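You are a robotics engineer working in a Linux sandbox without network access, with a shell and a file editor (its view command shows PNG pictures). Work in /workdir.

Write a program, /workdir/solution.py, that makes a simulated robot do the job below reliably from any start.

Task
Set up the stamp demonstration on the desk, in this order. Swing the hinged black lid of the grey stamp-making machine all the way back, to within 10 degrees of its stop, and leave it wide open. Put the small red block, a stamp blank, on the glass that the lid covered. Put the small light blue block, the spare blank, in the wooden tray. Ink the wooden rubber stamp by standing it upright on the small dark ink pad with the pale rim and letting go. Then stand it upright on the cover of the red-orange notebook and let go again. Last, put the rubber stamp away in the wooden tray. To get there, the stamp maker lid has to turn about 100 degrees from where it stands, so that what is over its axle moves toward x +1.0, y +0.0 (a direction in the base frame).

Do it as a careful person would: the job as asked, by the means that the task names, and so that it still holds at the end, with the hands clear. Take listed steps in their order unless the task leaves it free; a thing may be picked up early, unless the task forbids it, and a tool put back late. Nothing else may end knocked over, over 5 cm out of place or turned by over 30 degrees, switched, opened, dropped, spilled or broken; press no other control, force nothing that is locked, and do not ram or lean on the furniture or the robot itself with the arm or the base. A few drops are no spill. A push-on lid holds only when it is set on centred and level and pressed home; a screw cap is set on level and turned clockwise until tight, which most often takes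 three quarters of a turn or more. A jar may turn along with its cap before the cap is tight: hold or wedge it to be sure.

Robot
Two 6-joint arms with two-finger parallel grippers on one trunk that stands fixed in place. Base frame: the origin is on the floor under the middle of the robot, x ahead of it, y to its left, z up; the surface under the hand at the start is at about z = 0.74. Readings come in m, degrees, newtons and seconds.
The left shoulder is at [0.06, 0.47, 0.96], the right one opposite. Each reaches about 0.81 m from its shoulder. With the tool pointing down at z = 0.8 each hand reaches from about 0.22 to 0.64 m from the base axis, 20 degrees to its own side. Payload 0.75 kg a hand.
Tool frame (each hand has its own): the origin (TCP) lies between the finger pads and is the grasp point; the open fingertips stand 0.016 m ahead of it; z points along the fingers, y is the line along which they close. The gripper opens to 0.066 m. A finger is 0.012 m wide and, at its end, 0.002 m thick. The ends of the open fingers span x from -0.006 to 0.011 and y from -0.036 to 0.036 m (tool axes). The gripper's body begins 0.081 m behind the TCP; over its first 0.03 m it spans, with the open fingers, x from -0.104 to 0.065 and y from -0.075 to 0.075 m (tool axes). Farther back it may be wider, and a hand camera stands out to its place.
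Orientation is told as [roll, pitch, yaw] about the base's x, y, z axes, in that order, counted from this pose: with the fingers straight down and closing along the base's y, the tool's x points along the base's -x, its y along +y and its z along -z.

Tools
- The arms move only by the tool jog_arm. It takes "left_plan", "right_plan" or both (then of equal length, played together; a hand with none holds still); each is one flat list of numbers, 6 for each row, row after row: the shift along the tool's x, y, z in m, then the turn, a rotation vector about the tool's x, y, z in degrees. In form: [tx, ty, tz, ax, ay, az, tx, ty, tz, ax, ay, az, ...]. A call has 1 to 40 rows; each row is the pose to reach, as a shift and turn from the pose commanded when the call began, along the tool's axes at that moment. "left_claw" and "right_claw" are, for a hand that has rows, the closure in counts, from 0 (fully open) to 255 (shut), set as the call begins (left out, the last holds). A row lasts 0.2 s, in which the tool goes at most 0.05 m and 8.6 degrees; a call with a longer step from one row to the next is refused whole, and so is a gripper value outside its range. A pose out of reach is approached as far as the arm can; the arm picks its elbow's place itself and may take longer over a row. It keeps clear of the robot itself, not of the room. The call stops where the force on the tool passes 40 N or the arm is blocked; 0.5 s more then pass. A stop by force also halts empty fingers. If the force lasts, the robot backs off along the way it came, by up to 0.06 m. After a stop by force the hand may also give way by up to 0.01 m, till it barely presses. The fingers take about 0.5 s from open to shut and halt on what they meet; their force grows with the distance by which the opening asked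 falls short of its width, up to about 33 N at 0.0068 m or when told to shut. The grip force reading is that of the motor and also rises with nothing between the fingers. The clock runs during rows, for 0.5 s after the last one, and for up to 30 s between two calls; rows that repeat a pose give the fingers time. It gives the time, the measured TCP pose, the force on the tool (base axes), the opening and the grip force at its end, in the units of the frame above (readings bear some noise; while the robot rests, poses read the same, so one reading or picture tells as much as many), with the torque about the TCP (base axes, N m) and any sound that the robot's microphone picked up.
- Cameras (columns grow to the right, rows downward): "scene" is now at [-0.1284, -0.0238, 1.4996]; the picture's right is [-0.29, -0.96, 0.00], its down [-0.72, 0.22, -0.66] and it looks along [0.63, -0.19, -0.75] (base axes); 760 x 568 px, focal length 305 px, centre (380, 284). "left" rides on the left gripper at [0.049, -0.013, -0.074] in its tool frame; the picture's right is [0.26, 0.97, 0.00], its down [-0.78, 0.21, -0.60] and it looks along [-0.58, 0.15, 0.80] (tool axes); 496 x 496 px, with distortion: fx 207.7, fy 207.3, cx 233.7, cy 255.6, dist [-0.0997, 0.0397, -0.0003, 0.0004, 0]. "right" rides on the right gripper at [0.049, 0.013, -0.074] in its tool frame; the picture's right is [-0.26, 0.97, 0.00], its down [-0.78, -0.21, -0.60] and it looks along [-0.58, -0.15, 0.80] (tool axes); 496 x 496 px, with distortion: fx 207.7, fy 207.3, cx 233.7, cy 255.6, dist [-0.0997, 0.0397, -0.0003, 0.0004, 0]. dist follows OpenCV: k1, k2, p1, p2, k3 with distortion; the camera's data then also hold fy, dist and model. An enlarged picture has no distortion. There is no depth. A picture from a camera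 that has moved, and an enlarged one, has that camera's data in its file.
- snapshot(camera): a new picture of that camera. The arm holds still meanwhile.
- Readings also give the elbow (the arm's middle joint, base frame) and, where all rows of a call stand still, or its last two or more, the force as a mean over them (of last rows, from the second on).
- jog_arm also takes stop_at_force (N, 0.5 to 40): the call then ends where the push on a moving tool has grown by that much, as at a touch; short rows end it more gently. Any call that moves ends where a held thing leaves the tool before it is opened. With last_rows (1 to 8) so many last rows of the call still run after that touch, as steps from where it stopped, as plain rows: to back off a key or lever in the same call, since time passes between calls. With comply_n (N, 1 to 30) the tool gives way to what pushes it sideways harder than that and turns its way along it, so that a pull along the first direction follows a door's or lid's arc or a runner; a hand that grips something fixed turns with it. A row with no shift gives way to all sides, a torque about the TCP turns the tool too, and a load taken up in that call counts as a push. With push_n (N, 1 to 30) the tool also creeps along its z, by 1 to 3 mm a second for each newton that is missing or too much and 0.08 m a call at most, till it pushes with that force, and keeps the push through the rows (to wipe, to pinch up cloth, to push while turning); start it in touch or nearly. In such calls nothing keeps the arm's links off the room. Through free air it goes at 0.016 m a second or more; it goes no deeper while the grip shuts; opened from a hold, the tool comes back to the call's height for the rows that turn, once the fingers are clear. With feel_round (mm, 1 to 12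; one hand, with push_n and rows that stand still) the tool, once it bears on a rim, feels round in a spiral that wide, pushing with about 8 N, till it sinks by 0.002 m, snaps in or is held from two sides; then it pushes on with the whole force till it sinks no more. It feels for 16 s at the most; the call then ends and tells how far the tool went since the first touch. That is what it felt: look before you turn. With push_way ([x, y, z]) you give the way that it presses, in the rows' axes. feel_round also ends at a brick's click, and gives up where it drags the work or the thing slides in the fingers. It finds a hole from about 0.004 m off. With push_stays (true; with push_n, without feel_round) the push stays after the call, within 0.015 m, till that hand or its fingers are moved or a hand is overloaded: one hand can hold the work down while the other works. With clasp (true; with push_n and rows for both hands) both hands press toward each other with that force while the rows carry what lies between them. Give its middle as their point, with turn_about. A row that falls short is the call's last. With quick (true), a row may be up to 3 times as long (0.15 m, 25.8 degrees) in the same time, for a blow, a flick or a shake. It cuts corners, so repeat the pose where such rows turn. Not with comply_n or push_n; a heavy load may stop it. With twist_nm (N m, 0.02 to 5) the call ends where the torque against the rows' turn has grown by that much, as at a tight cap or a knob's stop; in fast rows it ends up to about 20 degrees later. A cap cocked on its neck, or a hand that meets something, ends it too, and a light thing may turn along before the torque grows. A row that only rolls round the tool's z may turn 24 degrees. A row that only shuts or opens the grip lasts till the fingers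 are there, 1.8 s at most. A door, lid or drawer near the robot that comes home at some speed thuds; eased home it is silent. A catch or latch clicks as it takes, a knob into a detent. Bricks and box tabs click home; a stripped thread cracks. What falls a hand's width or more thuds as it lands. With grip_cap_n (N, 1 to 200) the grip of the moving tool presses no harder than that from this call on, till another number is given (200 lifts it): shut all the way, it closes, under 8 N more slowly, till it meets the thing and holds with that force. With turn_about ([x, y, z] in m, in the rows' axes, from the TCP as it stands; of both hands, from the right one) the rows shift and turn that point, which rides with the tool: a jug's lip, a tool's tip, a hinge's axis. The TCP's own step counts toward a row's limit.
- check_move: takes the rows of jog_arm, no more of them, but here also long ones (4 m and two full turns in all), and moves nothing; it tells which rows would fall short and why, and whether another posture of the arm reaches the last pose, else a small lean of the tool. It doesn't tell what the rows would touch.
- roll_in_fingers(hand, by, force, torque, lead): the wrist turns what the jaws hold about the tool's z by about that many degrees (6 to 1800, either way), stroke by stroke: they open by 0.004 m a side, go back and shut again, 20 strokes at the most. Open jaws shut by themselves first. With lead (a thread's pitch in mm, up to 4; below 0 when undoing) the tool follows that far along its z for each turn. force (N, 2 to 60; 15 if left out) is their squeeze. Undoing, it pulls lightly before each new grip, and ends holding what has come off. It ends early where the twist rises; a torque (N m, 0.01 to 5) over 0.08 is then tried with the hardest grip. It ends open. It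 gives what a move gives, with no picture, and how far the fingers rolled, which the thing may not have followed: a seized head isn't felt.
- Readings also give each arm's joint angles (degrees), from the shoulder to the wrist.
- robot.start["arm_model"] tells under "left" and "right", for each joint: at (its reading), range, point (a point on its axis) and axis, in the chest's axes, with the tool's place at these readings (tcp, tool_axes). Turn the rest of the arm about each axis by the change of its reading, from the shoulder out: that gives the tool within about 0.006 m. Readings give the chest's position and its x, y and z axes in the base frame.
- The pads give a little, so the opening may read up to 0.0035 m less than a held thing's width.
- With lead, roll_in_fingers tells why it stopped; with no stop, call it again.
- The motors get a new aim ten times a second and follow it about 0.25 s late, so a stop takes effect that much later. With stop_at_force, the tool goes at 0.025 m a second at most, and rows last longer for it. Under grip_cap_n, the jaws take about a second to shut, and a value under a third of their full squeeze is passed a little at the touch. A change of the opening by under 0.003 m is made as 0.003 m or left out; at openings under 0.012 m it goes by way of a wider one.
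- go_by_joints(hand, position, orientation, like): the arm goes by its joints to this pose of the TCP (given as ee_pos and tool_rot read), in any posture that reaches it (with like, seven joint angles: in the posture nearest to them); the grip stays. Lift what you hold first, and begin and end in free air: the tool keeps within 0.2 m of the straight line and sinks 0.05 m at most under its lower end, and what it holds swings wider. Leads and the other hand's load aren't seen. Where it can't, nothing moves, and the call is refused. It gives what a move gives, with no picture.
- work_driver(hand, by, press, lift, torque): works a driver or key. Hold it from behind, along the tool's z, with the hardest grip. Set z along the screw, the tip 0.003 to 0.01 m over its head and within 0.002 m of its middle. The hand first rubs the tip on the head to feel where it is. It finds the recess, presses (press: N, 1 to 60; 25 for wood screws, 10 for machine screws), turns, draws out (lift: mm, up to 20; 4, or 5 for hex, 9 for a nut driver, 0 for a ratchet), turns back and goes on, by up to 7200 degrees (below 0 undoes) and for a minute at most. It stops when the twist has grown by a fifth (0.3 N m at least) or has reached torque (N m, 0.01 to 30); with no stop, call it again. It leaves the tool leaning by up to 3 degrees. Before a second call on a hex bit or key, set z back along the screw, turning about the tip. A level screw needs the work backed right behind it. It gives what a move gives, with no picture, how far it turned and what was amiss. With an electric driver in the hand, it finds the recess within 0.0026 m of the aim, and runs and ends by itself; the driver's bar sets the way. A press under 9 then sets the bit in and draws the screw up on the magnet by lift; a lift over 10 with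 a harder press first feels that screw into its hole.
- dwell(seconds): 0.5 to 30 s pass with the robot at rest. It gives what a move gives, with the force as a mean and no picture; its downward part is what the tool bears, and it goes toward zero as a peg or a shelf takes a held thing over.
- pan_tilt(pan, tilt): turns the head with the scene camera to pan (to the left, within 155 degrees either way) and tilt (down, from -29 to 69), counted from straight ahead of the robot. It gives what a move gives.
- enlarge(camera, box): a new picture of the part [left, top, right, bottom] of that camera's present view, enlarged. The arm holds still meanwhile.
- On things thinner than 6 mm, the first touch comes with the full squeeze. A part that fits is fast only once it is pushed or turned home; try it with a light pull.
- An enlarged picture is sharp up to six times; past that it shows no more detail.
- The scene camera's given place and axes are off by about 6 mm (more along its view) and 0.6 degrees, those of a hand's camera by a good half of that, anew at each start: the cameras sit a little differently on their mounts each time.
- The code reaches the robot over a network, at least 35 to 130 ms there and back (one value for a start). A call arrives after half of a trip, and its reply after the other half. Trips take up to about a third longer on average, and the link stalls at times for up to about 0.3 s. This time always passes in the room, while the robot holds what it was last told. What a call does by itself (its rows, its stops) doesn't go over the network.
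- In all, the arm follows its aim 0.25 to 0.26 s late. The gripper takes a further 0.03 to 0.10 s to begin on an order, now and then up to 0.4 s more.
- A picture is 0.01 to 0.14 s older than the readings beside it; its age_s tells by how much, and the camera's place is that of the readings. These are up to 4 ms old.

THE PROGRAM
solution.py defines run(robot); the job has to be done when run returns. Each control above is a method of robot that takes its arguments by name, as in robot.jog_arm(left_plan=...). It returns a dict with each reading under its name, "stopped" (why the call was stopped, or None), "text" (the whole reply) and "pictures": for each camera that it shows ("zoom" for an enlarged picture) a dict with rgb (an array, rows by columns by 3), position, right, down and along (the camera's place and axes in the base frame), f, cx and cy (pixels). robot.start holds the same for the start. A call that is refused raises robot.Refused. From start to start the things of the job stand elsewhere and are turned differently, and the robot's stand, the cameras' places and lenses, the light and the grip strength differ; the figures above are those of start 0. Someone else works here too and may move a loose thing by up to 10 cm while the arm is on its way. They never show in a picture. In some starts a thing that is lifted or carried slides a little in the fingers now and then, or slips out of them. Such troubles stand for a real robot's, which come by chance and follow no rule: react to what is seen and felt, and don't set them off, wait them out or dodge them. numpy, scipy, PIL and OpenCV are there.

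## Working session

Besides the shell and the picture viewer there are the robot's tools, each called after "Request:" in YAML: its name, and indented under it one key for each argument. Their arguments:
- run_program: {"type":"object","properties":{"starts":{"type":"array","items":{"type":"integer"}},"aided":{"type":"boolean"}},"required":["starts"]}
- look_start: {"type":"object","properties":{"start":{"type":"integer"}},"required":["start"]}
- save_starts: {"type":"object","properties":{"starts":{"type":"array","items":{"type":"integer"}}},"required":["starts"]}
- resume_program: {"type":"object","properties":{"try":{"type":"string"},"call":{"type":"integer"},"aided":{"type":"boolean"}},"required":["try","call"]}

Start 0 reads:
time: 0.0
left_ee_pos: [0.3006, 0.4698, 1.1737]
left_tool_rot: [0.1, 0.5, 0.1]
left_ft_force: [0.0, -0.3, -0.6]
left_torque: [0.04, -0.05, 0.0]
left_finger_gap: 0.0659
left_gripper_force: 0.0
left_joint angles: [0.1, -18.2, 0.0, 86.7, -0.1, 112.0, 0.1]
left_elbow: [0.0233, 0.47, 1.264]
right_ee_pos: [0.3098, -0.2808, 1.1772]
right_tool_rot: [-0.2, 0.2, 0.1]
right_ft_force: [-0.2, 0.0, -1.2]
right_torque: [-0.04, 0.09, -0.01]
right_finger_gap: 0.0659
right_gripper_force: 0.0
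right_joint angles: [37.1, -4.3, 0.0, 72.1, 0.0, 112.5, 37.0]
right_elbow: [0.089, -0.4479, 1.2641]
chest position: [0.0, 0.0, 0.9599]
chest axes: [[1.0, -0.0002, 0.0], [0.0002, 1.0, 0.0], [0.0, 0.0, 1.0]]
head pan, tilt: [-16.9, 48.6]
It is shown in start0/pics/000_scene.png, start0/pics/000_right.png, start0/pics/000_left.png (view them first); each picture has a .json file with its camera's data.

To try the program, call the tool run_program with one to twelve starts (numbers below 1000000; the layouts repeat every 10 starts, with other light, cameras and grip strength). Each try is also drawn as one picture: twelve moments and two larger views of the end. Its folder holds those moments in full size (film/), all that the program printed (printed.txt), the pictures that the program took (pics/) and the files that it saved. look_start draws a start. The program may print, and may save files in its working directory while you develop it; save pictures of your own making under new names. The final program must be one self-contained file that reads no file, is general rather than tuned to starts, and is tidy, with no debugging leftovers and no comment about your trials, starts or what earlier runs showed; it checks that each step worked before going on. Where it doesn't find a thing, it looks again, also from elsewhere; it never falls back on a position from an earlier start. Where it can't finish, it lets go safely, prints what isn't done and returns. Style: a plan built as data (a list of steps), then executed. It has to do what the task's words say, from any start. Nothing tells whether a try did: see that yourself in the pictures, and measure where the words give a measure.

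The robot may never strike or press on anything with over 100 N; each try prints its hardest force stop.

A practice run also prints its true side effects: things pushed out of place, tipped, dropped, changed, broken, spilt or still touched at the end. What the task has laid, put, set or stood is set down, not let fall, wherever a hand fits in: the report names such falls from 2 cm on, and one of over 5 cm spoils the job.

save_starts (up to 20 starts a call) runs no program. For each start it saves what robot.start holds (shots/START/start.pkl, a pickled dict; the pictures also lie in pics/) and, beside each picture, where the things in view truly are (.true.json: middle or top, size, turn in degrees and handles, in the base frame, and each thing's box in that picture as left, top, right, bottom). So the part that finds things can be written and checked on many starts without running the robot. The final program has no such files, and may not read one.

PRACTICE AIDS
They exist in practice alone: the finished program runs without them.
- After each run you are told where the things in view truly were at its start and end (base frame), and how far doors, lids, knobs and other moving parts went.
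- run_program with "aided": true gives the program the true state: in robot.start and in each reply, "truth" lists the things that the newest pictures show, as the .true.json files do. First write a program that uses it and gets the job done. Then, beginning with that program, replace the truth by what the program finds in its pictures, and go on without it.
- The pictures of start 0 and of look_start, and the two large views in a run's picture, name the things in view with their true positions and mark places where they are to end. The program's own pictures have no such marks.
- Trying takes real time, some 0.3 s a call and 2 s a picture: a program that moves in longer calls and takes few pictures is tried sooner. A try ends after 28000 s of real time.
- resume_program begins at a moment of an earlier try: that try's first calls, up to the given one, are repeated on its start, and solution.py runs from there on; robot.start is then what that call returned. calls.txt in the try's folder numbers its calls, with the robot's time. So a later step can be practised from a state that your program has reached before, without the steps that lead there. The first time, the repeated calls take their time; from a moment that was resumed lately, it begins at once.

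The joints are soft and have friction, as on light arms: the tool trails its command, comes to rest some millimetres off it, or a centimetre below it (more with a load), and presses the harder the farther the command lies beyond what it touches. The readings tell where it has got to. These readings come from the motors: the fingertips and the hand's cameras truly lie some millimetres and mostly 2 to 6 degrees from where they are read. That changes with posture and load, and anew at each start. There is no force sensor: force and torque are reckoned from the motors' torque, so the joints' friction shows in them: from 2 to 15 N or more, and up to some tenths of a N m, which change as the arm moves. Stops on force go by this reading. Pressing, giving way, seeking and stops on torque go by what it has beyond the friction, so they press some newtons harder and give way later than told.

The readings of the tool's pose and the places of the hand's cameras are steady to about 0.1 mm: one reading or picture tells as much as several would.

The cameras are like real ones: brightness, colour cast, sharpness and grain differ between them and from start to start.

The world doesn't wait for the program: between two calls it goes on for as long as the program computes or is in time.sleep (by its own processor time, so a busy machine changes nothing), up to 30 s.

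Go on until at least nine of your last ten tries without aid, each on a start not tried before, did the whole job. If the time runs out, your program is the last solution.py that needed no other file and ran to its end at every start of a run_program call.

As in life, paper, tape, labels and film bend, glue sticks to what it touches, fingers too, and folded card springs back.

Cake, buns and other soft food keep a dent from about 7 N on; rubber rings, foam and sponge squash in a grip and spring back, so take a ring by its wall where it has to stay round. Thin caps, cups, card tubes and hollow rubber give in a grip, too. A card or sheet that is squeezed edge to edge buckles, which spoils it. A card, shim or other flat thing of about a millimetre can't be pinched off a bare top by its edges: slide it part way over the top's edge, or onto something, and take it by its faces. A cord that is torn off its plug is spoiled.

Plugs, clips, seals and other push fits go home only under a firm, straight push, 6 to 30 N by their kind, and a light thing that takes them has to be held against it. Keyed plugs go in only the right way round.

```bash
cd /workdir; ls -laR . | head -50; cat start0/pics/*.json; nproc; python3 -V; pip list 2>/dev/null
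```

```text
.:
total 16
drwxr-xr-x  4 agent agent 4096 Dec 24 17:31 .
drwxr-xr-x 22 root  root  4096 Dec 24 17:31 ..
drwxr-xr-x  2 agent agent 4096 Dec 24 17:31 pics
drwxr-xr-x  3 agent agent 4096 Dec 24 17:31 start0

./pics:
total 8
drwxr-xr-x 2 agent agent 4096 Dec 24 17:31 .
drwxr-xr-x 4 agent agent 4096 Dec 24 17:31 ..

./start0:
total 12
drwxr-xr-x 3 agent agent 4096 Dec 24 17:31 .
drwxr-xr-x 4 agent agent 4096 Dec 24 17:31 ..
drwxr-xr-x 2 agent agent 4096 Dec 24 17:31 pics

./start0/pics:
total 1336
drwxr-xr-x 2 agent agent   4096 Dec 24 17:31 .
drwxr-xr-x 3 agent agent   4096 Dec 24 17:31 ..
-rw-r--r-- 1 agent agent    277 Jan  1  1970 000_left.json
-rw-r--r-- 1 agent agent 382699 Jan  1  1970 000_left.png
-rw-r--r-- 1 agent agent    279 Jan  1  1970 000_right.json
-rw-r--r-- 1 agent agent 337541 Jan  1  1970 000_right.png
-rw-r--r-- 1 agent agent    199 Jan  1  1970 000_scene.json
-rw-r--r-- 1 agent agent 619412 Jan  1  1970 000_scene.png
{"position": [0.2526, 0.4563, 1.2488], "right": [-0.2579, 0.9662, 0.0046], "down": [0.7803, 0.2055, 0.5907], "along": [0.5698, 0.1559, -0.8068], "f": 207.7, "cx": 233.7, "cy": 255.6, "fy": 207.3, "dist": [-0.0997, 0.0397, -0.0003, 0.0004, 0], "model": "radial", "age_s": 0.029}{"position": [0.2604, -0.2686, 1.2515], "right": [0.2534, 0.9673, -0.0031], "down": [0.7781, -0.202, 0.5948], "along": [0.5748, -0.1531, -0.8039], "f": 207.7, "cx": 233.7, "cy": 255.6, "fy": 207.3, "dist": [-0.0997, 0.0397, -0.0003, 0.0004, 0], "model": "radial", "age_s": 0.035}{"position": [-0.1284, -0.0238, 1.4996], "right": [-0.2902, -0.957, 0.0], "down": [-0.718, 0.2177, -0.6611], "along": [0.6327, -0.1918, -0.7503], "f": 305.3, "cx": 380.0, "cy": 284.0, "age_s": 0.035}2
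Python 3.13.15
```

View /workdir/start0/pics/000_scene.png

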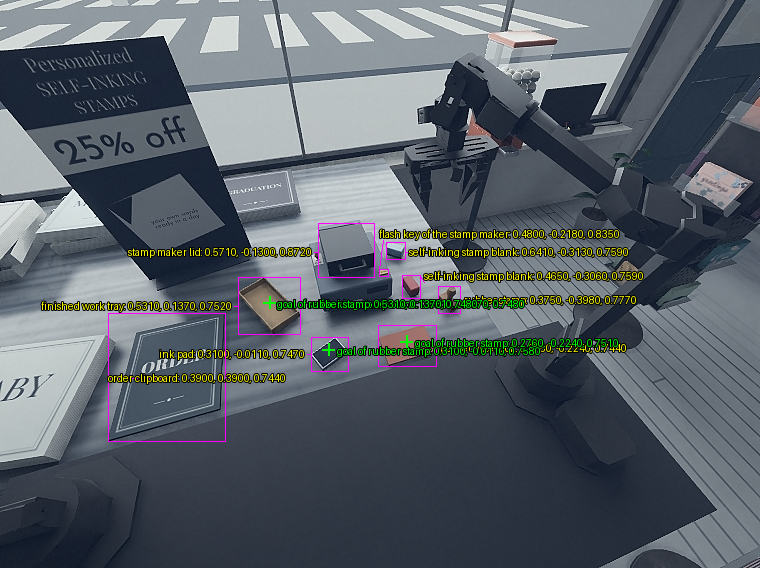

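View /workdir/start0/pics/000_right.png

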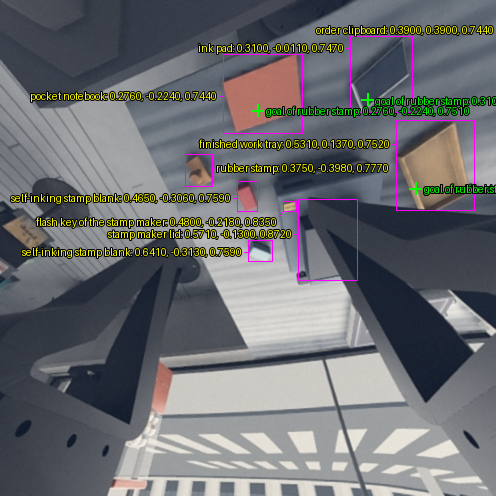

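View /workdir/start0/pics/000_left.png

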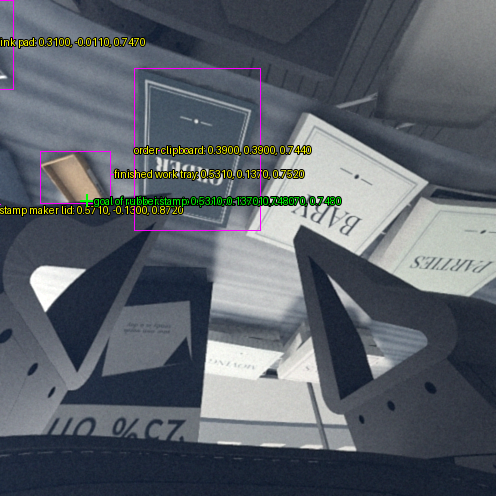

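Request:
save_starts:
  starts: [0,1,2,3,4,5,6,7,8,9,10,11,12,13,14,15,16,17,18,19]

```text
shots/0: start.pkl, pics/000_scene.true.json, pics/000_right.true.json, pics/000_left.true.json
shots/1: start.pkl, pics/000_scene.true.json, pics/000_right.true.json, pics/000_left.true.json
shots/2: start.pkl, pics/000_scene.true.json, pics/000_right.true.json, pics/000_left.true.json
shots/3: start.pkl, pics/000_scene.true.json, pics/000_right.true.json, pics/000_left.true.json
shots/4: start.pkl, pics/000_scene.true.json, pics/000_right.true.json, pics/000_left.true.json
shots/5: start.pkl, pics/000_scene.true.json, pics/000_right.true.json, pics/000_left.true.json
shots/6: start.pkl, pics/000_scene.true.json, pics/000_right.true.json, pics/000_left.true.json
shots/7: start.pkl, pics/000_scene.true.json, pics/000_right.true.json, pics/000_left.true.json
shots/8: start.pkl, pics/000_scene.true.json, pics/000_right.true.json, pics/000_left.true.json
shots/9: start.pkl, pics/000_scene.true.json, pics/000_right.true.json, pics/000_left.true.json
shots/10: start.pkl, pics/000_scene.true.json, pics/000_right.true.json, pics/000_left.true.json
shots/11: start.pkl, pics/000_scene.true.json, pics/000_right.true.json, pics/000_left.true.json
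shots/12: start.pkl, pics/000_scene.true.json, pics/000_right.true.json, pics/000_left.true.json
shots/13: start.pkl, pics/000_scene.true.json, pics/000_right.true.json, pics/000_left.true.json
shots/14: start.pkl, pics/000_scene.true.json, pics/000_right.true.json, pics/000_left.true.json
shots/15: start.pkl, pics/000_scene.true.json, pics/000_right.true.json, pics/000_left.true.json
shots/16: start.pkl, pics/000_scene.true.json, pics/000_right.true.json, pics/000_left.true.json
shots/17: start.pkl, pics/000_scene.true.json, pics/000_right.true.json, pics/000_left.true.json
shots/18: start.pkl, pics/000_scene.true.json, pics/000_right.true.json, pics/000_left.true.json
shots/19: start.pkl, pics/000_scene.true.json, pics/000_right.true.json, pics/000_left.true.json
```

```bash
cd /workdir; ls -R shots/0; cat shots/0/pics/000_scene.true.json; echo; python3 -c "
import pickle
s=pickle.load(open('shots/0/start.pkl','rb'))
for k,v in s.items():
    if k=='pictures':
        for c,p in v.items(): print(c,{a:(b if a!='rgb' else b.shape) for a,b in p.items()})
    else: print(k,':',v)
"; python3 -c "
import numpy, scipy, cv2, PIL; print(numpy.__version__, scipy.__version__, cv2.__version__, PIL.__version__)
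import importlib
for m in ['matplotlib','sklearn','skimage','mujoco','torch']:
    try: importlib.import_module(m); print(m,'ok')
    except Exception as e: print(m,'no')
"; free -g
```

```text
shots/0:
pics
start.pkl

shots/0/pics:
000_left.json
000_left.png
000_left.true.json
000_right.json
000_right.png
000_right.true.json
000_scene.json
000_scene.png
000_scene.true.json
{"time_s": 0.0, "things": [{"name": "stamp maker lid", "centre": [0.571, -0.13, 0.872], "handles": [[0.485, -0.13, 0.869], [0.485, -0.13, 0.869]], "moves": "turns", "axis": [0.0, 1.0, 0.0], "pivot": [0.663, -0.13, 0.89], "now": -0.0, "shut_open": [0.0, 100.0], "box": [318, 223, 374, 277]}, {"name": "self-inking stamp blank", "centre": [0.465, -0.306, 0.759], "size": [0.062, 0.034, 0.038], "yaw": 7.0, "tilt": 0, "foot_top_z": [0.74, 0.778], "box": [402, 275, 420, 298]}, {"name": "self-inking stamp blank", "centre": [0.641, -0.313, 0.759], "size": [0.062, 0.034, 0.038], "yaw": 49.0, "tilt": 0, "foot_top_z": [0.74, 0.778], "box": [386, 242, 405, 259]}, {"name": "finished work tray", "centre": [0.531, 0.137, 0.752], "size": [0.2, 0.095, 0.025], "yaw": -152.0, "tilt": 0, "foot_top_z": [0.74, 0.765], "box": [238, 277, 300, 334]}, {"name": "rubber stamp", "centre": [0.375, -0.398, 0.777], "size": [0.064, 0.034, 0.074], "yaw": -167.0, "tilt": 0, "foot_top_z": [0.74, 0.814], "box": [438, 286, 460, 313]}, {"name": "ink pad", "centre": [0.31, -0.011, 0.747], "size": [0.085, 0.06, 0.015], "yaw": 114.0, "tilt": 0, "foot_top_z": [0.74, 0.755], "box": [311, 337, 348, 371]}, {"name": "pocket notebook", "centre": [0.276, -0.224, 0.744], "size": [0.09, 0.14, 0.008], "yaw": -179.0, "tilt": 0, "foot_top_z": [0.74, 0.748], "box": [378, 325, 436, 366]}, {"name": "flash key of the stamp maker", "centre": [0.48, -0.218, 0.835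], "handles": [[0.48, -0.218, 0.838]], "moves": "slides", "axis": [0.0, 0.0, -1.0], "now": -0.0, "shut_open": [0.0, 0.004], "box": [379, 269, 388, 276]}, {"name": "order clipboard", "centre": [0.39, 0.39, 0.744], "size": [0.24, 0.3, 0.008], "yaw": -90.0, "tilt": 0, "foot_top_z": [0.74, 0.748], "box": [108, 313, 225, 441]}]}
stopped : None
text : time: 0.0
left_ee_pos: [0.3006, 0.4698, 1.1737]
left_tool_rot: [0.1, 0.5, 0.1]
left_ft_force: [0.0, -0.3, -0.6]
left_torque: [0.04, -0.05, 0.0]
left_finger_gap: 0.0659
left_gripper_force: 0.0
left_joint angles: [0.1, -18.2, 0.0, 86.7, -0.1, 112.0, 0.1]
left_elbow: [0.0233, 0.47, 1.264]
right_ee_pos: [0.3098, -0.2808, 1.1772]
right_tool_rot: [-0.2, 0.2, 0.1]
right_ft_force: [-0.2, 0.0, -1.2]
right_torque: [-0.04, 0.09, -0.01]
right_finger_gap: 0.0659
right_gripper_force: 0.0
right_joint angles: [37.1, -4.3, 0.0, 72.1, 0.0, 112.5, 37.0]
right_elbow: [0.089, -0.4479, 1.2641]
chest position: [0.0, 0.0, 0.9599]
chest axes: [[1.0, -0.0002, 0.0], [0.0002, 1.0, 0.0], [0.0, 0.0, 1.0]]
head pan, tilt: [-16.9, 48.6]
time : 0.0
left_ee_pos : [0.3006, 0.4698, 1.1737]
left_tool_rot : [0.1, 0.5, 0.1]
left_ft_force : [0.0, -0.3, -0.6]
left_torque : [0.04, -0.05, 0.0]
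left_finger_gap : 0.0659
left_gripper_force : 0.0
left_joint angles : [0.1, -18.2, 0.0, 86.7, -0.1, 112.0, 0.1]
left_elbow : [0.0233, 0.47, 1.264]
right_ee_pos : [0.3098, -0.2808, 1.1772]
right_tool_rot : [-0.2, 0.2, 0.1]
right_ft_force : [-0.2, 0.0, -1.2]
right_torque : [-0.04, 0.09, -0.01]
right_finger_gap : 0.0659
right_gripper_force : 0.0
right_joint angles : [37.1, -4.3, 0.0, 72.1, 0.0, 112.5, 37.0]
right_elbow : [0.089, -0.4479, 1.2641]
chest position : [0.0, 0.0, 0.9599]
chest axes : [[1.0, -0.0002, 0.0], [0.0002, 1.0, 0.0], [0.0, 0.0, 1.0]]
head pan, tilt : [-16.9, 48.6]
scene {'position': array([-0.1284, -0.0238,  1.4996]), 'right': array([-0.2902, -0.957 ,  0.    ]), 'down': array([-0.718 ,  0.2177, -0.6611]), 'along': array([ 0.6327, -0.1918, -0.7503]), 'f': 305.3, 'cx': 380.0, 'cy': 284.0, 'age_s': 0.035, 'rgb': (568, 760, 3)}
right {'position': array([ 0.2604, -0.2686,  1.2515]), 'right': array([ 0.2534,  0.9673, -0.0031]), 'down': array([ 0.7781, -0.202 ,  0.5948]), 'along': array([ 0.5748, -0.1531, -0.8039]), 'f': 207.7, 'cx': 233.7, 'cy': 255.6, 'fy': 207.3, 'dist': array([-0.0997,  0.0397, -0.0003,  0.0004,  0.    ]), 'model': 'radial', 'age_s': 0.035, 'rgb': (496, 496, 3)}
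left {'position': array([0.2526, 0.4563, 1.2488]), 'right': array([-0.2579,  0.9662,  0.0046]), 'down': array([0.7803, 0.2055, 0.5907]), 'along': array([ 0.5698,  0.1559, -0.8068]), 'f': 207.7, 'cx': 233.7, 'cy': 255.6, 'fy': 207.3, 'dist': array([-0.0997,  0.0397, -0.0003,  0.0004,  0.    ]), 'model': 'radial', 'age_s': 0.029, 'rgb': (496, 496, 3)}
arm_model : {'left': {'at': [0.13, -18.16, 0.0, 86.7, -0.09, 112.0, 0.13], 'range': [[-175.0, 175.0], [-104.0, 70.0], [0.0, 0.0], [2.0, 178.0], [-175.0, 175.0], [-105.0, 126.0], [-175.0, 175.0]], 'point': [[0.06, 0.47, -0.0481], [0.06, 0.47, 0.0], [0.06, 0.47, 0.0], [0.0231, 0.4701, 0.3036], [0.2092, 0.4697, 0.3768], [0.3023, 0.4694, 0.4134], [0.3013, 0.4696, 0.3086]], 'axis': [[0.0, 0.0, -1.0], [0.0023, 1.0, 0.0], [0.0, 0.0, 0.0], [0.0023, 1.0, 0.0], [-0.9307, 0.0021, -0.3658], [0.0018, 1.0, 0.0014], [0.0095, -0.0014, 1.0]], 'slides': [False, False, False, False, False, False, False], 'tcp': [0.3005, 0.4697, 0.2136], 'tool_axes': [[-1.0, -0.0014, 0.0087], [-0.0013, 1.0, 0.0014], [-0.0087, 0.0014, -1.0]]}, 'right': {'at': [37.14, -4.34, 0.0, 72.15, -0.03, 112.49, 36.97], 'range': [[-175.0, 175.0], [-104.0, 70.0], [0.0, 0.0], [2.0, 178.0], [-175.0, 175.0], [-105.0, 126.0], [-175.0, 175.0]], 'point': [[0.06, -0.47, -0.048], [0.06, -0.47, 0.0], [0.06, -0.47, 0.0], [0.0893, -0.4478, 0.3036], [0.2369, -0.336, 0.3792], [0.3107, -0.2801, 0.4169], [0.3103, -0.2805, 0.3122]], 'axis': [[0.0, 0.0, 1.0], [-0.6038, 0.7972, 0.0], [0.0, 0.0, 0.0], [-0.6038, 0.7972, 0.0], [0.7381, 0.559, 0.3777], [-0.6036, 0.7973, -0.0005], [-0.0039, -0.0036, -1.0]], 'slides': [False, False, False, False, False, False, False], 'tcp': [0.31, -0.2808, 0.2172], 'tool_axes': [[-1.0, -0.002, 0.0031], [-0.002, 1.0, -0.0036], [-0.0031, -0.0036, -1.0]]}}
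2.3.5 1.16.1 4.12.0 12.3.0
matplotlib no
sklearn no
skimage no
mujoco ok
torch no
               total        used        free      shared  buff/cache   available
Mem:               3           0           3           0           0           3
Swap:              0           0           0
```

```bash
cd /workdir; python3 -c "
import json,pickle
for s in range(20):
    st=pickle.load(open(f'shots/{s}/start.pkl','rb'))
    print('---',s, st['head pan, tilt'], st['right_ee_pos'], st['left_ee_pos'], st['chest position'], st['pictures']['scene']['position'], st['pictures']['scene']['f'], st['pictures']['right']['f'])
    seen={}
    for c in ['scene','right','left']:
        for t in json.load(open(f'shots/{s}/pics/000_{c}.true.json'))['things']:
            seen.setdefault((t['name'],tuple(t['centre'])),t)
    if s<11:
      for t in seen.values():
        print('  ',t['name'],t['centre'],t.get('size',''),t.get('yaw',''),t.get('handles',''),t.get('pivot',''),t.get('axis',''),t.get('now',''))
"
```

```text
--- 0 [-16.9, 48.6] [0.3098, -0.2808, 1.1772] [0.3006, 0.4698, 1.1737] [0.0, 0.0, 0.9599] [-0.1284 -0.0238  1.4996] 305.3 207.7
   stamp maker lid [0.571, -0.13, 0.872]   [[0.485, -0.13, 0.869], [0.485, -0.13, 0.869]] [0.663, -0.13, 0.89] [0.0, 1.0, 0.0] -0.0
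   self-inking stamp blank [0.465, -0.306, 0.759] [0.062, 0.034, 0.038] 7.0    
   self-inking stamp blank [0.641, -0.313, 0.759] [0.062, 0.034, 0.038] 49.0    
   finished work tray [0.531, 0.137, 0.752] [0.2, 0.095, 0.025] -152.0    
   rubber stamp [0.375, -0.398, 0.777] [0.064, 0.034, 0.074] -167.0    
   ink pad [0.31, -0.011, 0.747] [0.085, 0.06, 0.015] 114.0    
   pocket notebook [0.276, -0.224, 0.744] [0.09, 0.14, 0.008] -179.0    
   flash key of the stamp maker [0.48, -0.218, 0.835]   [[0.48, -0.218, 0.838]]  [0.0, 0.0, -1.0] -0.0
   order clipboard [0.39, 0.39, 0.744] [0.24, 0.3, 0.008] -90.0    
--- 1 [4.9, 47.5] [0.2564, -0.136, 1.1764] [0.2734, 0.0992, 1.1775] [0.0, 0.0001, 0.9599] [-0.1241  0.0071  1.5012] 374.4 207.7
   stamp maker lid [0.521, -0.08, 0.872]   [[0.435, -0.08, 0.869], [0.435, -0.08, 0.869]] [0.613, -0.08, 0.89] [0.0, 1.0, 0.0] -0.0
   self-inking stamp blank [0.387, -0.251, 0.759] [0.062, 0.034, 0.038] 168.0    
   self-inking stamp blank [0.562, -0.242, 0.759] [0.062, 0.034, 0.038] -77.0    
   finished work tray [0.537, 0.138, 0.752] [0.2, 0.095, 0.025] 175.0    
   rubber stamp [0.304, -0.282, 0.777] [0.064, 0.034, 0.074] -23.0    
   ink pad [0.235, 0.229, 0.747] [0.085, 0.06, 0.015] -15.0    
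   pocket notebook [0.301, -0.114, 0.744] [0.09, 0.14, 0.008] -31.0    
   flash key of the stamp maker [0.43, -0.168, 0.835]   [[0.43, -0.168, 0.838]]  [0.0, 0.0, -1.0] -0.0
   stamp maker power switch [0.54, 0.012, 0.85]   [[0.538, 0.012, 0.856]] [0.55, 0.012, 0.83] [0.0, 1.0, 0.0] -25.0
--- 2 [-13.1, 51.5] [0.3035, -0.1821, 1.176] [0.3005, 0.4696, 1.1722] [-0.0, 0.0, 0.9601] [-0.1298 -0.018   1.4956] 374.9 207.7
   stamp maker lid [0.571, -0.08, 0.872]   [[0.485, -0.08, 0.869], [0.485, -0.08, 0.869]] [0.663, -0.08, 0.89] [0.0, 1.0, 0.0] -0.0
   self-inking stamp blank [0.597, -0.251, 0.759] [0.062, 0.034, 0.038] 104.0    
   self-inking stamp blank [0.702, -0.328, 0.759] [0.062, 0.034, 0.038] -106.0    
   finished work tray [0.521, 0.149, 0.752] [0.2, 0.095, 0.025] 34.0    
   rubber stamp [0.42, -0.266, 0.777] [0.064, 0.034, 0.074] 179.0    
   ink pad [0.352, 0.031, 0.747] [0.085, 0.06, 0.015] -73.0    
   pocket notebook [0.265, -0.134, 0.744] [0.09, 0.14, 0.008] 44.0    
   flash key of the stamp maker [0.48, -0.168, 0.835]   [[0.48, -0.168, 0.838]]  [0.0, 0.0, -1.0] -0.0
   order clipboard [0.39, 0.44, 0.744] [0.24, 0.3, 0.008] -90.0    
--- 3 [4.0, 54.4] [0.2843, -0.2121, 1.1762] [0.3006, 0.4706, 1.1726] [0.0001, 0.0, 0.96] [-0.131   0.0054  1.4917] 343.1 207.7
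   stamp maker lid [0.521, -0.08, 0.872]   [[0.435, -0.08, 0.869], [0.435, -0.08, 0.869]] [0.613, -0.08, 0.89] [0.0, 1.0, 0.0] -0.0
   self-inking stamp blank [0.46, -0.319, 0.759] [0.062, 0.034, 0.038] 108.0    
   self-inking stamp blank [0.617, -0.315, 0.759] [0.062, 0.034, 0.038] 8.0    
   finished work tray [0.56, 0.21, 0.752] [0.2, 0.095, 0.025] 93.0    
   rubber stamp [0.387, -0.354, 0.777] [0.064, 0.034, 0.074] -127.0    
   ink pad [0.219, 0.068, 0.747] [0.085, 0.06, 0.015] 103.0    
   pocket notebook [0.227, -0.146, 0.744] [0.09, 0.14, 0.008] -19.0    
   flash key of the stamp maker [0.43, -0.168, 0.835]   [[0.43, -0.168, 0.838]]  [0.0, 0.0, -1.0] -0.0
   order clipboard [0.34, 0.44, 0.744] [0.24, 0.3, 0.008] -90.0    
--- 4 [-10.8, 42.2] [0.3053, -0.286, 1.1768] [0.3008, 0.4695, 1.1735] [0.0002, -0.0001, 0.9599] [-0.1207 -0.0164  1.5092] 298.9 207.7
   stamp maker lid [0.571, -0.13, 0.872]   [[0.485, -0.13, 0.869], [0.485, -0.13, 0.869]] [0.663, -0.13, 0.89] [0.0, 1.0, 0.0] -0.0
   self-inking stamp blank [0.518, -0.432, 0.759] [0.062, 0.034, 0.038] 162.0    
   self-inking stamp blank [0.651, -0.359, 0.759] [0.062, 0.034, 0.038] 82.0    
   finished work tray [0.567, 0.144, 0.752] [0.2, 0.095, 0.025] 7.0    
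   rubber stamp [0.423, -0.454, 0.777] [0.064, 0.034, 0.074] -162.0    
   ink pad [0.343, -0.048, 0.747] [0.085, 0.06, 0.015] -136.0    
   pocket notebook [0.287, -0.187, 0.744] [0.09, 0.14, 0.008] 115.0    
   flash key of the stamp maker [0.48, -0.218, 0.835]   [[0.48, -0.218, 0.838]]  [0.0, 0.0, -1.0] -0.0
   order clipboard [0.39, 0.39, 0.744] [0.24, 0.3, 0.008] -90.0    
--- 5 [6.8, 48.1] [0.3017, -0.1853, 1.1757] [0.3002, 0.4701, 1.1709] [-0.0, -0.0, 0.9601] [-0.125   0.0097  1.5003] 321.7 207.7
   stamp maker lid [0.571, -0.08, 0.872]   [[0.485, -0.08, 0.869], [0.485, -0.08, 0.869]] [0.663, -0.08, 0.89] [0.0, 1.0, 0.0] -0.0
   self-inking stamp blank [0.631, -0.289, 0.759] [0.062, 0.034, 0.038] 171.0    
   self-inking stamp blank [0.673, -0.372, 0.759] [0.062, 0.034, 0.038] -134.0    
   finished work tray [0.515, 0.129, 0.752] [0.2, 0.095, 0.025] -163.0    
   rubber stamp [0.426, -0.341, 0.777] [0.064, 0.034, 0.074] -152.0    
   ink pad [0.229, 0.086, 0.747] [0.085, 0.06, 0.015] 102.0    
   pocket notebook [0.337, -0.094, 0.744] [0.09, 0.14, 0.008] 132.0    
   flash key of the stamp maker [0.48, -0.168, 0.835]   [[0.48, -0.168, 0.838]]  [0.0, 0.0, -1.0] -0.0
   order clipboard [0.39, 0.44, 0.744] [0.24, 0.3, 0.008] -90.0    
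--- 6 [-17.8, 45.5] [0.2813, -0.2154, 1.1765] [0.3007, 0.4699, 1.1738] [-0.0001, -0.0001, 0.96] [-0.126  -0.026   1.5042] 345.0 207.7
   stamp maker lid [0.571, -0.13, 0.872]   [[0.485, -0.13, 0.869], [0.485, -0.13, 0.869]] [0.663, -0.13, 0.89] [0.0, 1.0, 0.0] -0.0
   self-inking stamp blank [0.45, -0.461, 0.759] [0.062, 0.034, 0.038] 47.0    
   self-inking stamp blank [0.638, -0.461, 0.759] [0.062, 0.034, 0.038] -45.0    
   finished work tray [0.532, 0.189, 0.752] [0.2, 0.095, 0.025] 4.0    
   rubber stamp [0.426, -0.327, 0.777] [0.064, 0.034, 0.074] -118.0    
   ink pad [0.383, -0.051, 0.747] [0.085, 0.06, 0.015] 153.0    
   pocket notebook [0.274, -0.268, 0.744] [0.09, 0.14, 0.008] -68.0    
   flash key of the stamp maker [0.48, -0.218, 0.835]   [[0.48, -0.218, 0.838]]  [0.0, 0.0, -1.0] -0.0
   order clipboard [0.39, 0.39, 0.744] [0.24, 0.3, 0.008] -90.0    
--- 7 [-25.6, 56.0] [0.2719, -0.2282, 1.1766] [0.3005, 0.4698, 1.1746] [-0.0003, 0.0001, 0.9598] [-0.1399 -0.0321  1.4896] 288.4 207.7
   stamp maker lid [0.571, -0.13, 0.872]   [[0.485, -0.13, 0.869], [0.485, -0.13, 0.869]] [0.663, -0.13, 0.89] [0.0, 1.0, 0.0] -0.0
   self-inking stamp blank [0.477, -0.441, 0.759] [0.062, 0.034, 0.038] 43.0    
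   self-inking stamp blank [0.487, -0.297, 0.759] [0.062, 0.034, 0.038] 51.0    
   finished work tray [0.504, 0.116, 0.752] [0.2, 0.095, 0.025] -19.0    
   rubber stamp [0.36, -0.369, 0.777] [0.064, 0.034, 0.074] -6.0    
   ink pad [0.25, 0.142, 0.747] [0.085, 0.06, 0.015] -87.0    
   pocket notebook [0.283, -0.21, 0.744] [0.09, 0.14, 0.008] -90.0    
   flash key of the stamp maker [0.48, -0.218, 0.835]   [[0.48, -0.218, 0.838]]  [0.0, 0.0, -1.0] -0.0
   order clipboard [0.39, 0.39, 0.744] [0.24, 0.3, 0.008] -90.0    
--- 8 [-4.9, 48.6] [0.3081, -0.2827, 1.2056] [0.3004, 0.47, 1.1582] [0.0, -0.0, 0.9599] [-0.1252 -0.0071  1.4996] 388.6 207.7
   stamp maker lid [0.571, -0.13, 0.872]   [[0.485, -0.13, 0.869], [0.485, -0.13, 0.869]] [0.663, -0.13, 0.89] [0.0, 1.0, 0.0] -0.0
   self-inking stamp blank [0.483, -0.287, 0.759] [0.062, 0.034, 0.038] -41.0    
   self-inking stamp blank [0.622, -0.457, 0.759] [0.062, 0.034, 0.038] 153.0    
   finished work tray [0.521, 0.121, 0.752] [0.2, 0.095, 0.025] 176.0    
   rubber stamp [0.379, -0.344, 0.777] [0.064, 0.034, 0.074] -115.0    
   ink pad [0.283, 0.08, 0.747] [0.085, 0.06, 0.015] 150.0    
   pocket notebook [0.338, -0.175, 0.744] [0.09, 0.14, 0.008] -84.0    
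   flash key of the stamp maker [0.48, -0.218, 0.835]   [[0.48, -0.218, 0.838]]  [0.0, 0.0, -1.0] -0.0
   order clipboard [0.39, 0.39, 0.744] [0.24, 0.3, 0.008] -90.0    
--- 9 [-10.6, 48.9] [0.2554, -0.1386, 1.1756] [0.3005, 0.4704, 1.1703] [0.0, 0.0, 0.9597] [-0.1266 -0.015   1.4992] 309.5 207.7
   stamp maker lid [0.521, -0.08, 0.872]   [[0.435, -0.08, 0.869], [0.435, -0.08, 0.869]] [0.613, -0.08, 0.89] [0.0, 1.0, 0.0] -0.0
   self-inking stamp blank [0.481, -0.236, 0.759] [0.062, 0.034, 0.038] -134.0    
   self-inking stamp blank [0.712, -0.305, 0.759] [0.062, 0.034, 0.038] 70.0    
   finished work tray [0.513, 0.16, 0.752] [0.2, 0.095, 0.025] 96.0    
   rubber stamp [0.399, -0.277, 0.777] [0.064, 0.034, 0.074] -41.0    
   ink pad [0.322, 0.165, 0.747] [0.085, 0.06, 0.015] 70.0    
   pocket notebook [0.285, -0.113, 0.744] [0.09, 0.14, 0.008] -175.0    
   flash key of the stamp maker [0.43, -0.168, 0.835]   [[0.43, -0.168, 0.838]]  [0.0, 0.0, -1.0] -0.0
   order clipboard [0.34, 0.44, 0.744] [0.24, 0.3, 0.008] -90.0    
--- 10 [-9.8, 43.7] [0.269, -0.2302, 1.1769] [0.3006, 0.4698, 1.1736] [0.0, -0.0002, 0.9599] [-0.1217 -0.0147  1.5068] 376.6 207.7
   stamp maker lid [0.571, -0.13, 0.872]   [[0.485, -0.13, 0.869], [0.485, -0.13, 0.869]] [0.663, -0.13, 0.89] [0.0, 1.0, 0.0] -0.0
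   self-inking stamp blank [0.465, -0.306, 0.759] [0.062, 0.034, 0.038] 7.0    
   self-inking stamp blank [0.641, -0.313, 0.759] [0.062, 0.034, 0.038] 49.0    
   finished work tray [0.531, 0.137, 0.752] [0.2, 0.095, 0.025] -152.0    
   rubber stamp [0.375, -0.398, 0.777] [0.064, 0.034, 0.074] -167.0    
   ink pad [0.31, -0.011, 0.747] [0.085, 0.06, 0.015] 114.0    
   pocket notebook [0.276, -0.224, 0.744] [0.09, 0.14, 0.008] -179.0    
   flash key of the stamp maker [0.48, -0.218, 0.835]   [[0.48, -0.218, 0.838]]  [0.0, 0.0, -1.0] -0.0
   order clipboard [0.39, 0.39, 0.744] [0.24, 0.3, 0.008] -90.0    
--- 11 [0.6, 48.5] [0.2547, -0.14, 1.1765] [0.3004, 0.4704, 1.1724] [0.0, 0.0001, 0.9599] [-1.2470e-01  1.0000e-03  1.4998e+00] 294.0 207.7
--- 12 [-9.3, 49.1] [0.2901, -0.2027, 1.1765] [0.3009, 0.4696, 1.1726] [0.0, -0.0, 0.9599] [-0.1265 -0.0132  1.4989] 337.0 207.7
--- 13 [-8.8, 45.8] [0.3071, -0.1779, 1.1757] [0.3008, 0.4704, 1.1723] [-0.0, 0.0001, 0.9602] [-0.1232 -0.0131  1.5037] 306.1 207.7
--- 14 [-6.5, 42.5] [0.2932, -0.1992, 1.1761] [0.3008, 0.4696, 1.1727] [0.0001, -0.0001, 0.96] [-0.12   -0.01    1.5087] 284.7 207.7
--- 15 [-13.1, 51.6] [0.252, -0.143, 1.1759] [0.3006, 0.4701, 1.1701] [-0.0001, -0.0, 0.9601] [-0.13   -0.0179  1.4954] 317.7 207.7
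--- 16 [-1.8, 45.8] [0.2978, -0.2942, 1.1771] [0.3006, 0.4701, 1.174] [-0.0, 0.0001, 0.96] [-0.1223 -0.0027  1.5037] 286.6 207.7
--- 17 [-0.1, 48.8] [0.2712, -0.2284, 1.1764] [0.3007, 0.4696, 1.175] [0.0001, 0.0, 0.9597] [-1.2500e-01 -1.0000e-04  1.4993e+00] 367.1 207.7
--- 18 [-17.3, 48.4] [0.2933, -0.1983, 1.1761] [0.3006, 0.4703, 1.1726] [-0.0, 0.0002, 0.9599] [-0.1284 -0.0244  1.4999] 343.1 207.7
--- 19 [-10.2, 44.2] [0.2925, -0.1997, 1.1759] [0.3005, 0.4704, 1.1709] [-0.0001, 0.0, 0.96] [-0.1222 -0.0153  1.5061] 308.6 207.7
```

```bash
cd /workdir; mkdir -p tmp; python3 -c "
from PIL import Image
import pickle
ims=[Image.fromarray(pickle.load(open(f'shots/{s}/start.pkl','rb'))['pictures']['scene']['rgb']) for s in range(10)]
W=Image.new('RGB',(760*2,568*2))
for i in range(4): W.paste(ims[i+1],((i%2)*760,(i//2)*568))
W.save('tmp/a.png')
W=Image.new('RGB',(760*2,568*2))
for i in range(4): W.paste(ims[i+5],((i%2)*760,(i//2)*568))
W.save('tmp/b.png')
ims[0].crop((220,190,500,400)).resize((1400,1050),Image.LANCZOS).save('tmp/c.png')
"
```

```text
(no output)
```

View /workdir/tmp/a.png

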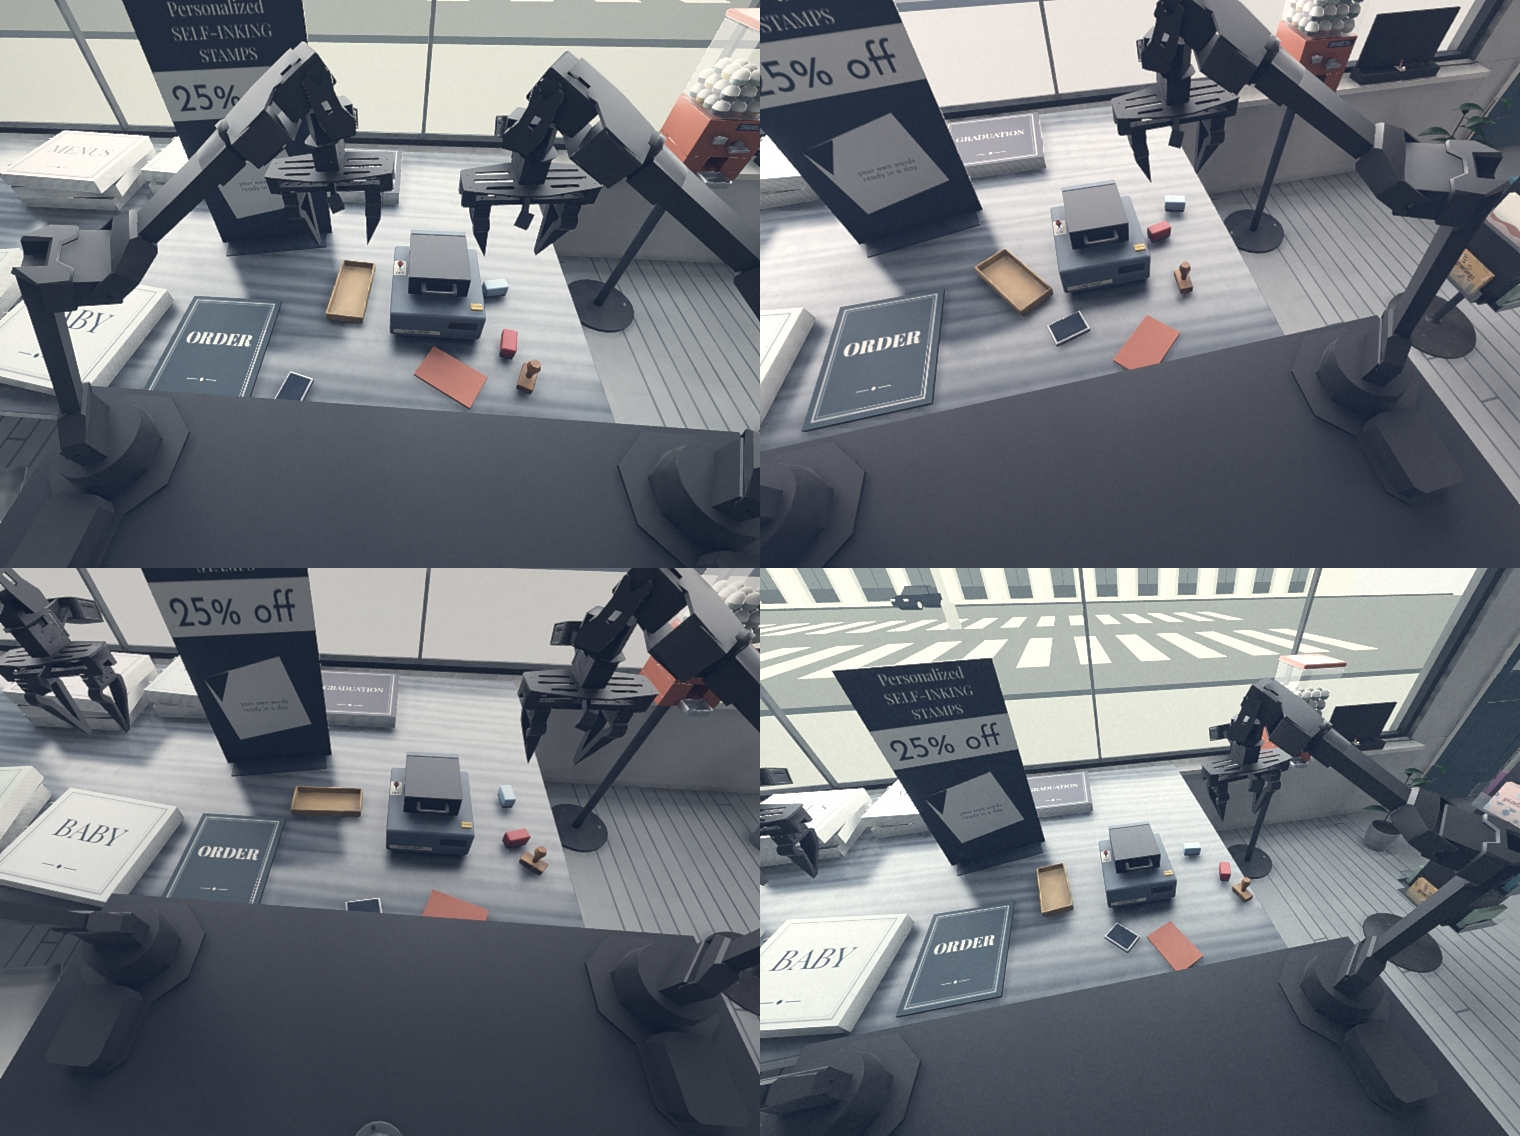

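View /workdir/tmp/c.png

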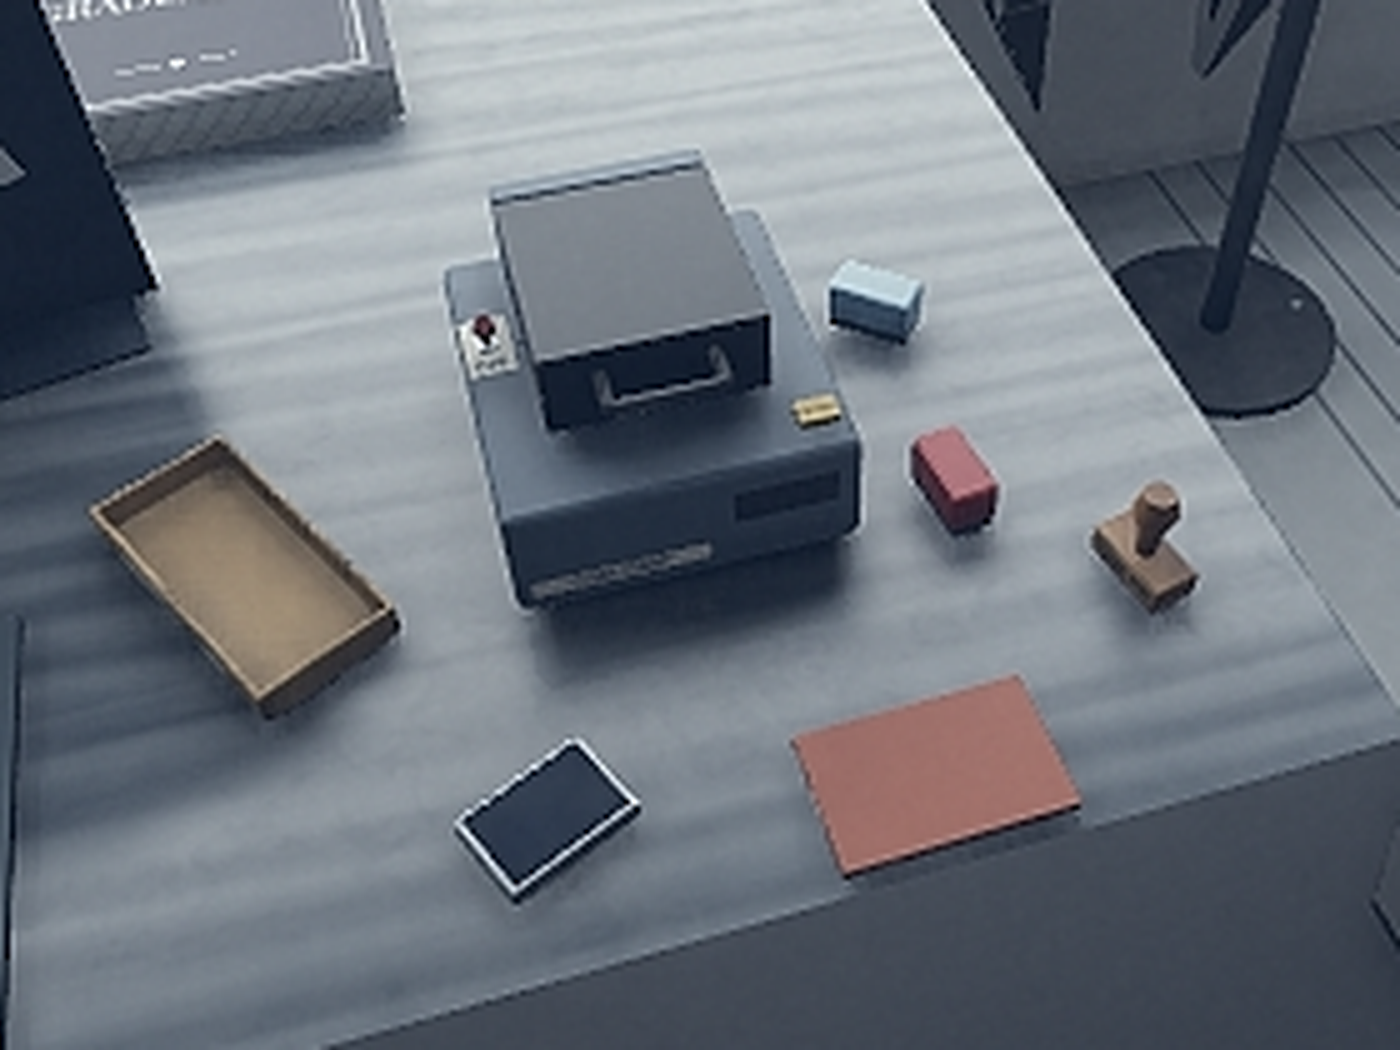

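```bash
cd /workdir; cat > solution.py <<'EOF'
import numpy as np, pickle, time
def show(tag, r):
    print('==',tag); print(r['text']); print(list(r.get('pictures',{}).keys()), [k for k in r if k not in ('pictures','text')])
def run(robot):
    print([m for m in dir(robot) if not m.startswith('_')])
    r=robot.enlarge(camera='scene', box=[300,210,420,330]); show('enl',r)
    print({k:(v if k!='rgb' else v.shape) for k,v in r['pictures']['zoom'].items()})
    r=robot.enlarge(camera='scene', box=[370,230,480,330]); print({k:(v if k!='rgb' else v.shape) for k,v in r['pictures']['zoom'].items()})
    r=robot.enlarge(camera='scene', box=[220,200,500,410]); print({k:(v if k!='rgb' else v.shape) for k,v in r['pictures']['zoom'].items()})
    r=robot.check_move(right_plan=[0,0,0.2,0,0,0, -0.5,0,0.2,0,0,0]); show('check',r)
    rows=[]
    for i in range(1,7): rows+= [-0.015*i,0,0.035*i,0,0,0]
    r=robot.jog_arm(right_plan=rows); show('jog',r)
    r=robot.snapshot(camera='right'); show('snap',r)
    r=robot.enlarge(camera='right', box=[100,50,400,350]); print({k:(v if k!='rgb' else v.shape) for k,v in r['pictures']['zoom'].items()})
    r=robot.dwell(seconds=1); show('dwell',r)
    r=robot.pan_tilt(pan=0,tilt=60); show('pt',r)
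    r=robot.jog_arm(right_plan=[0]*6, right_claw=255); show('jog',r)
    r=robot.snapshot(camera='right')
EOF
```

```text
(no output)
```

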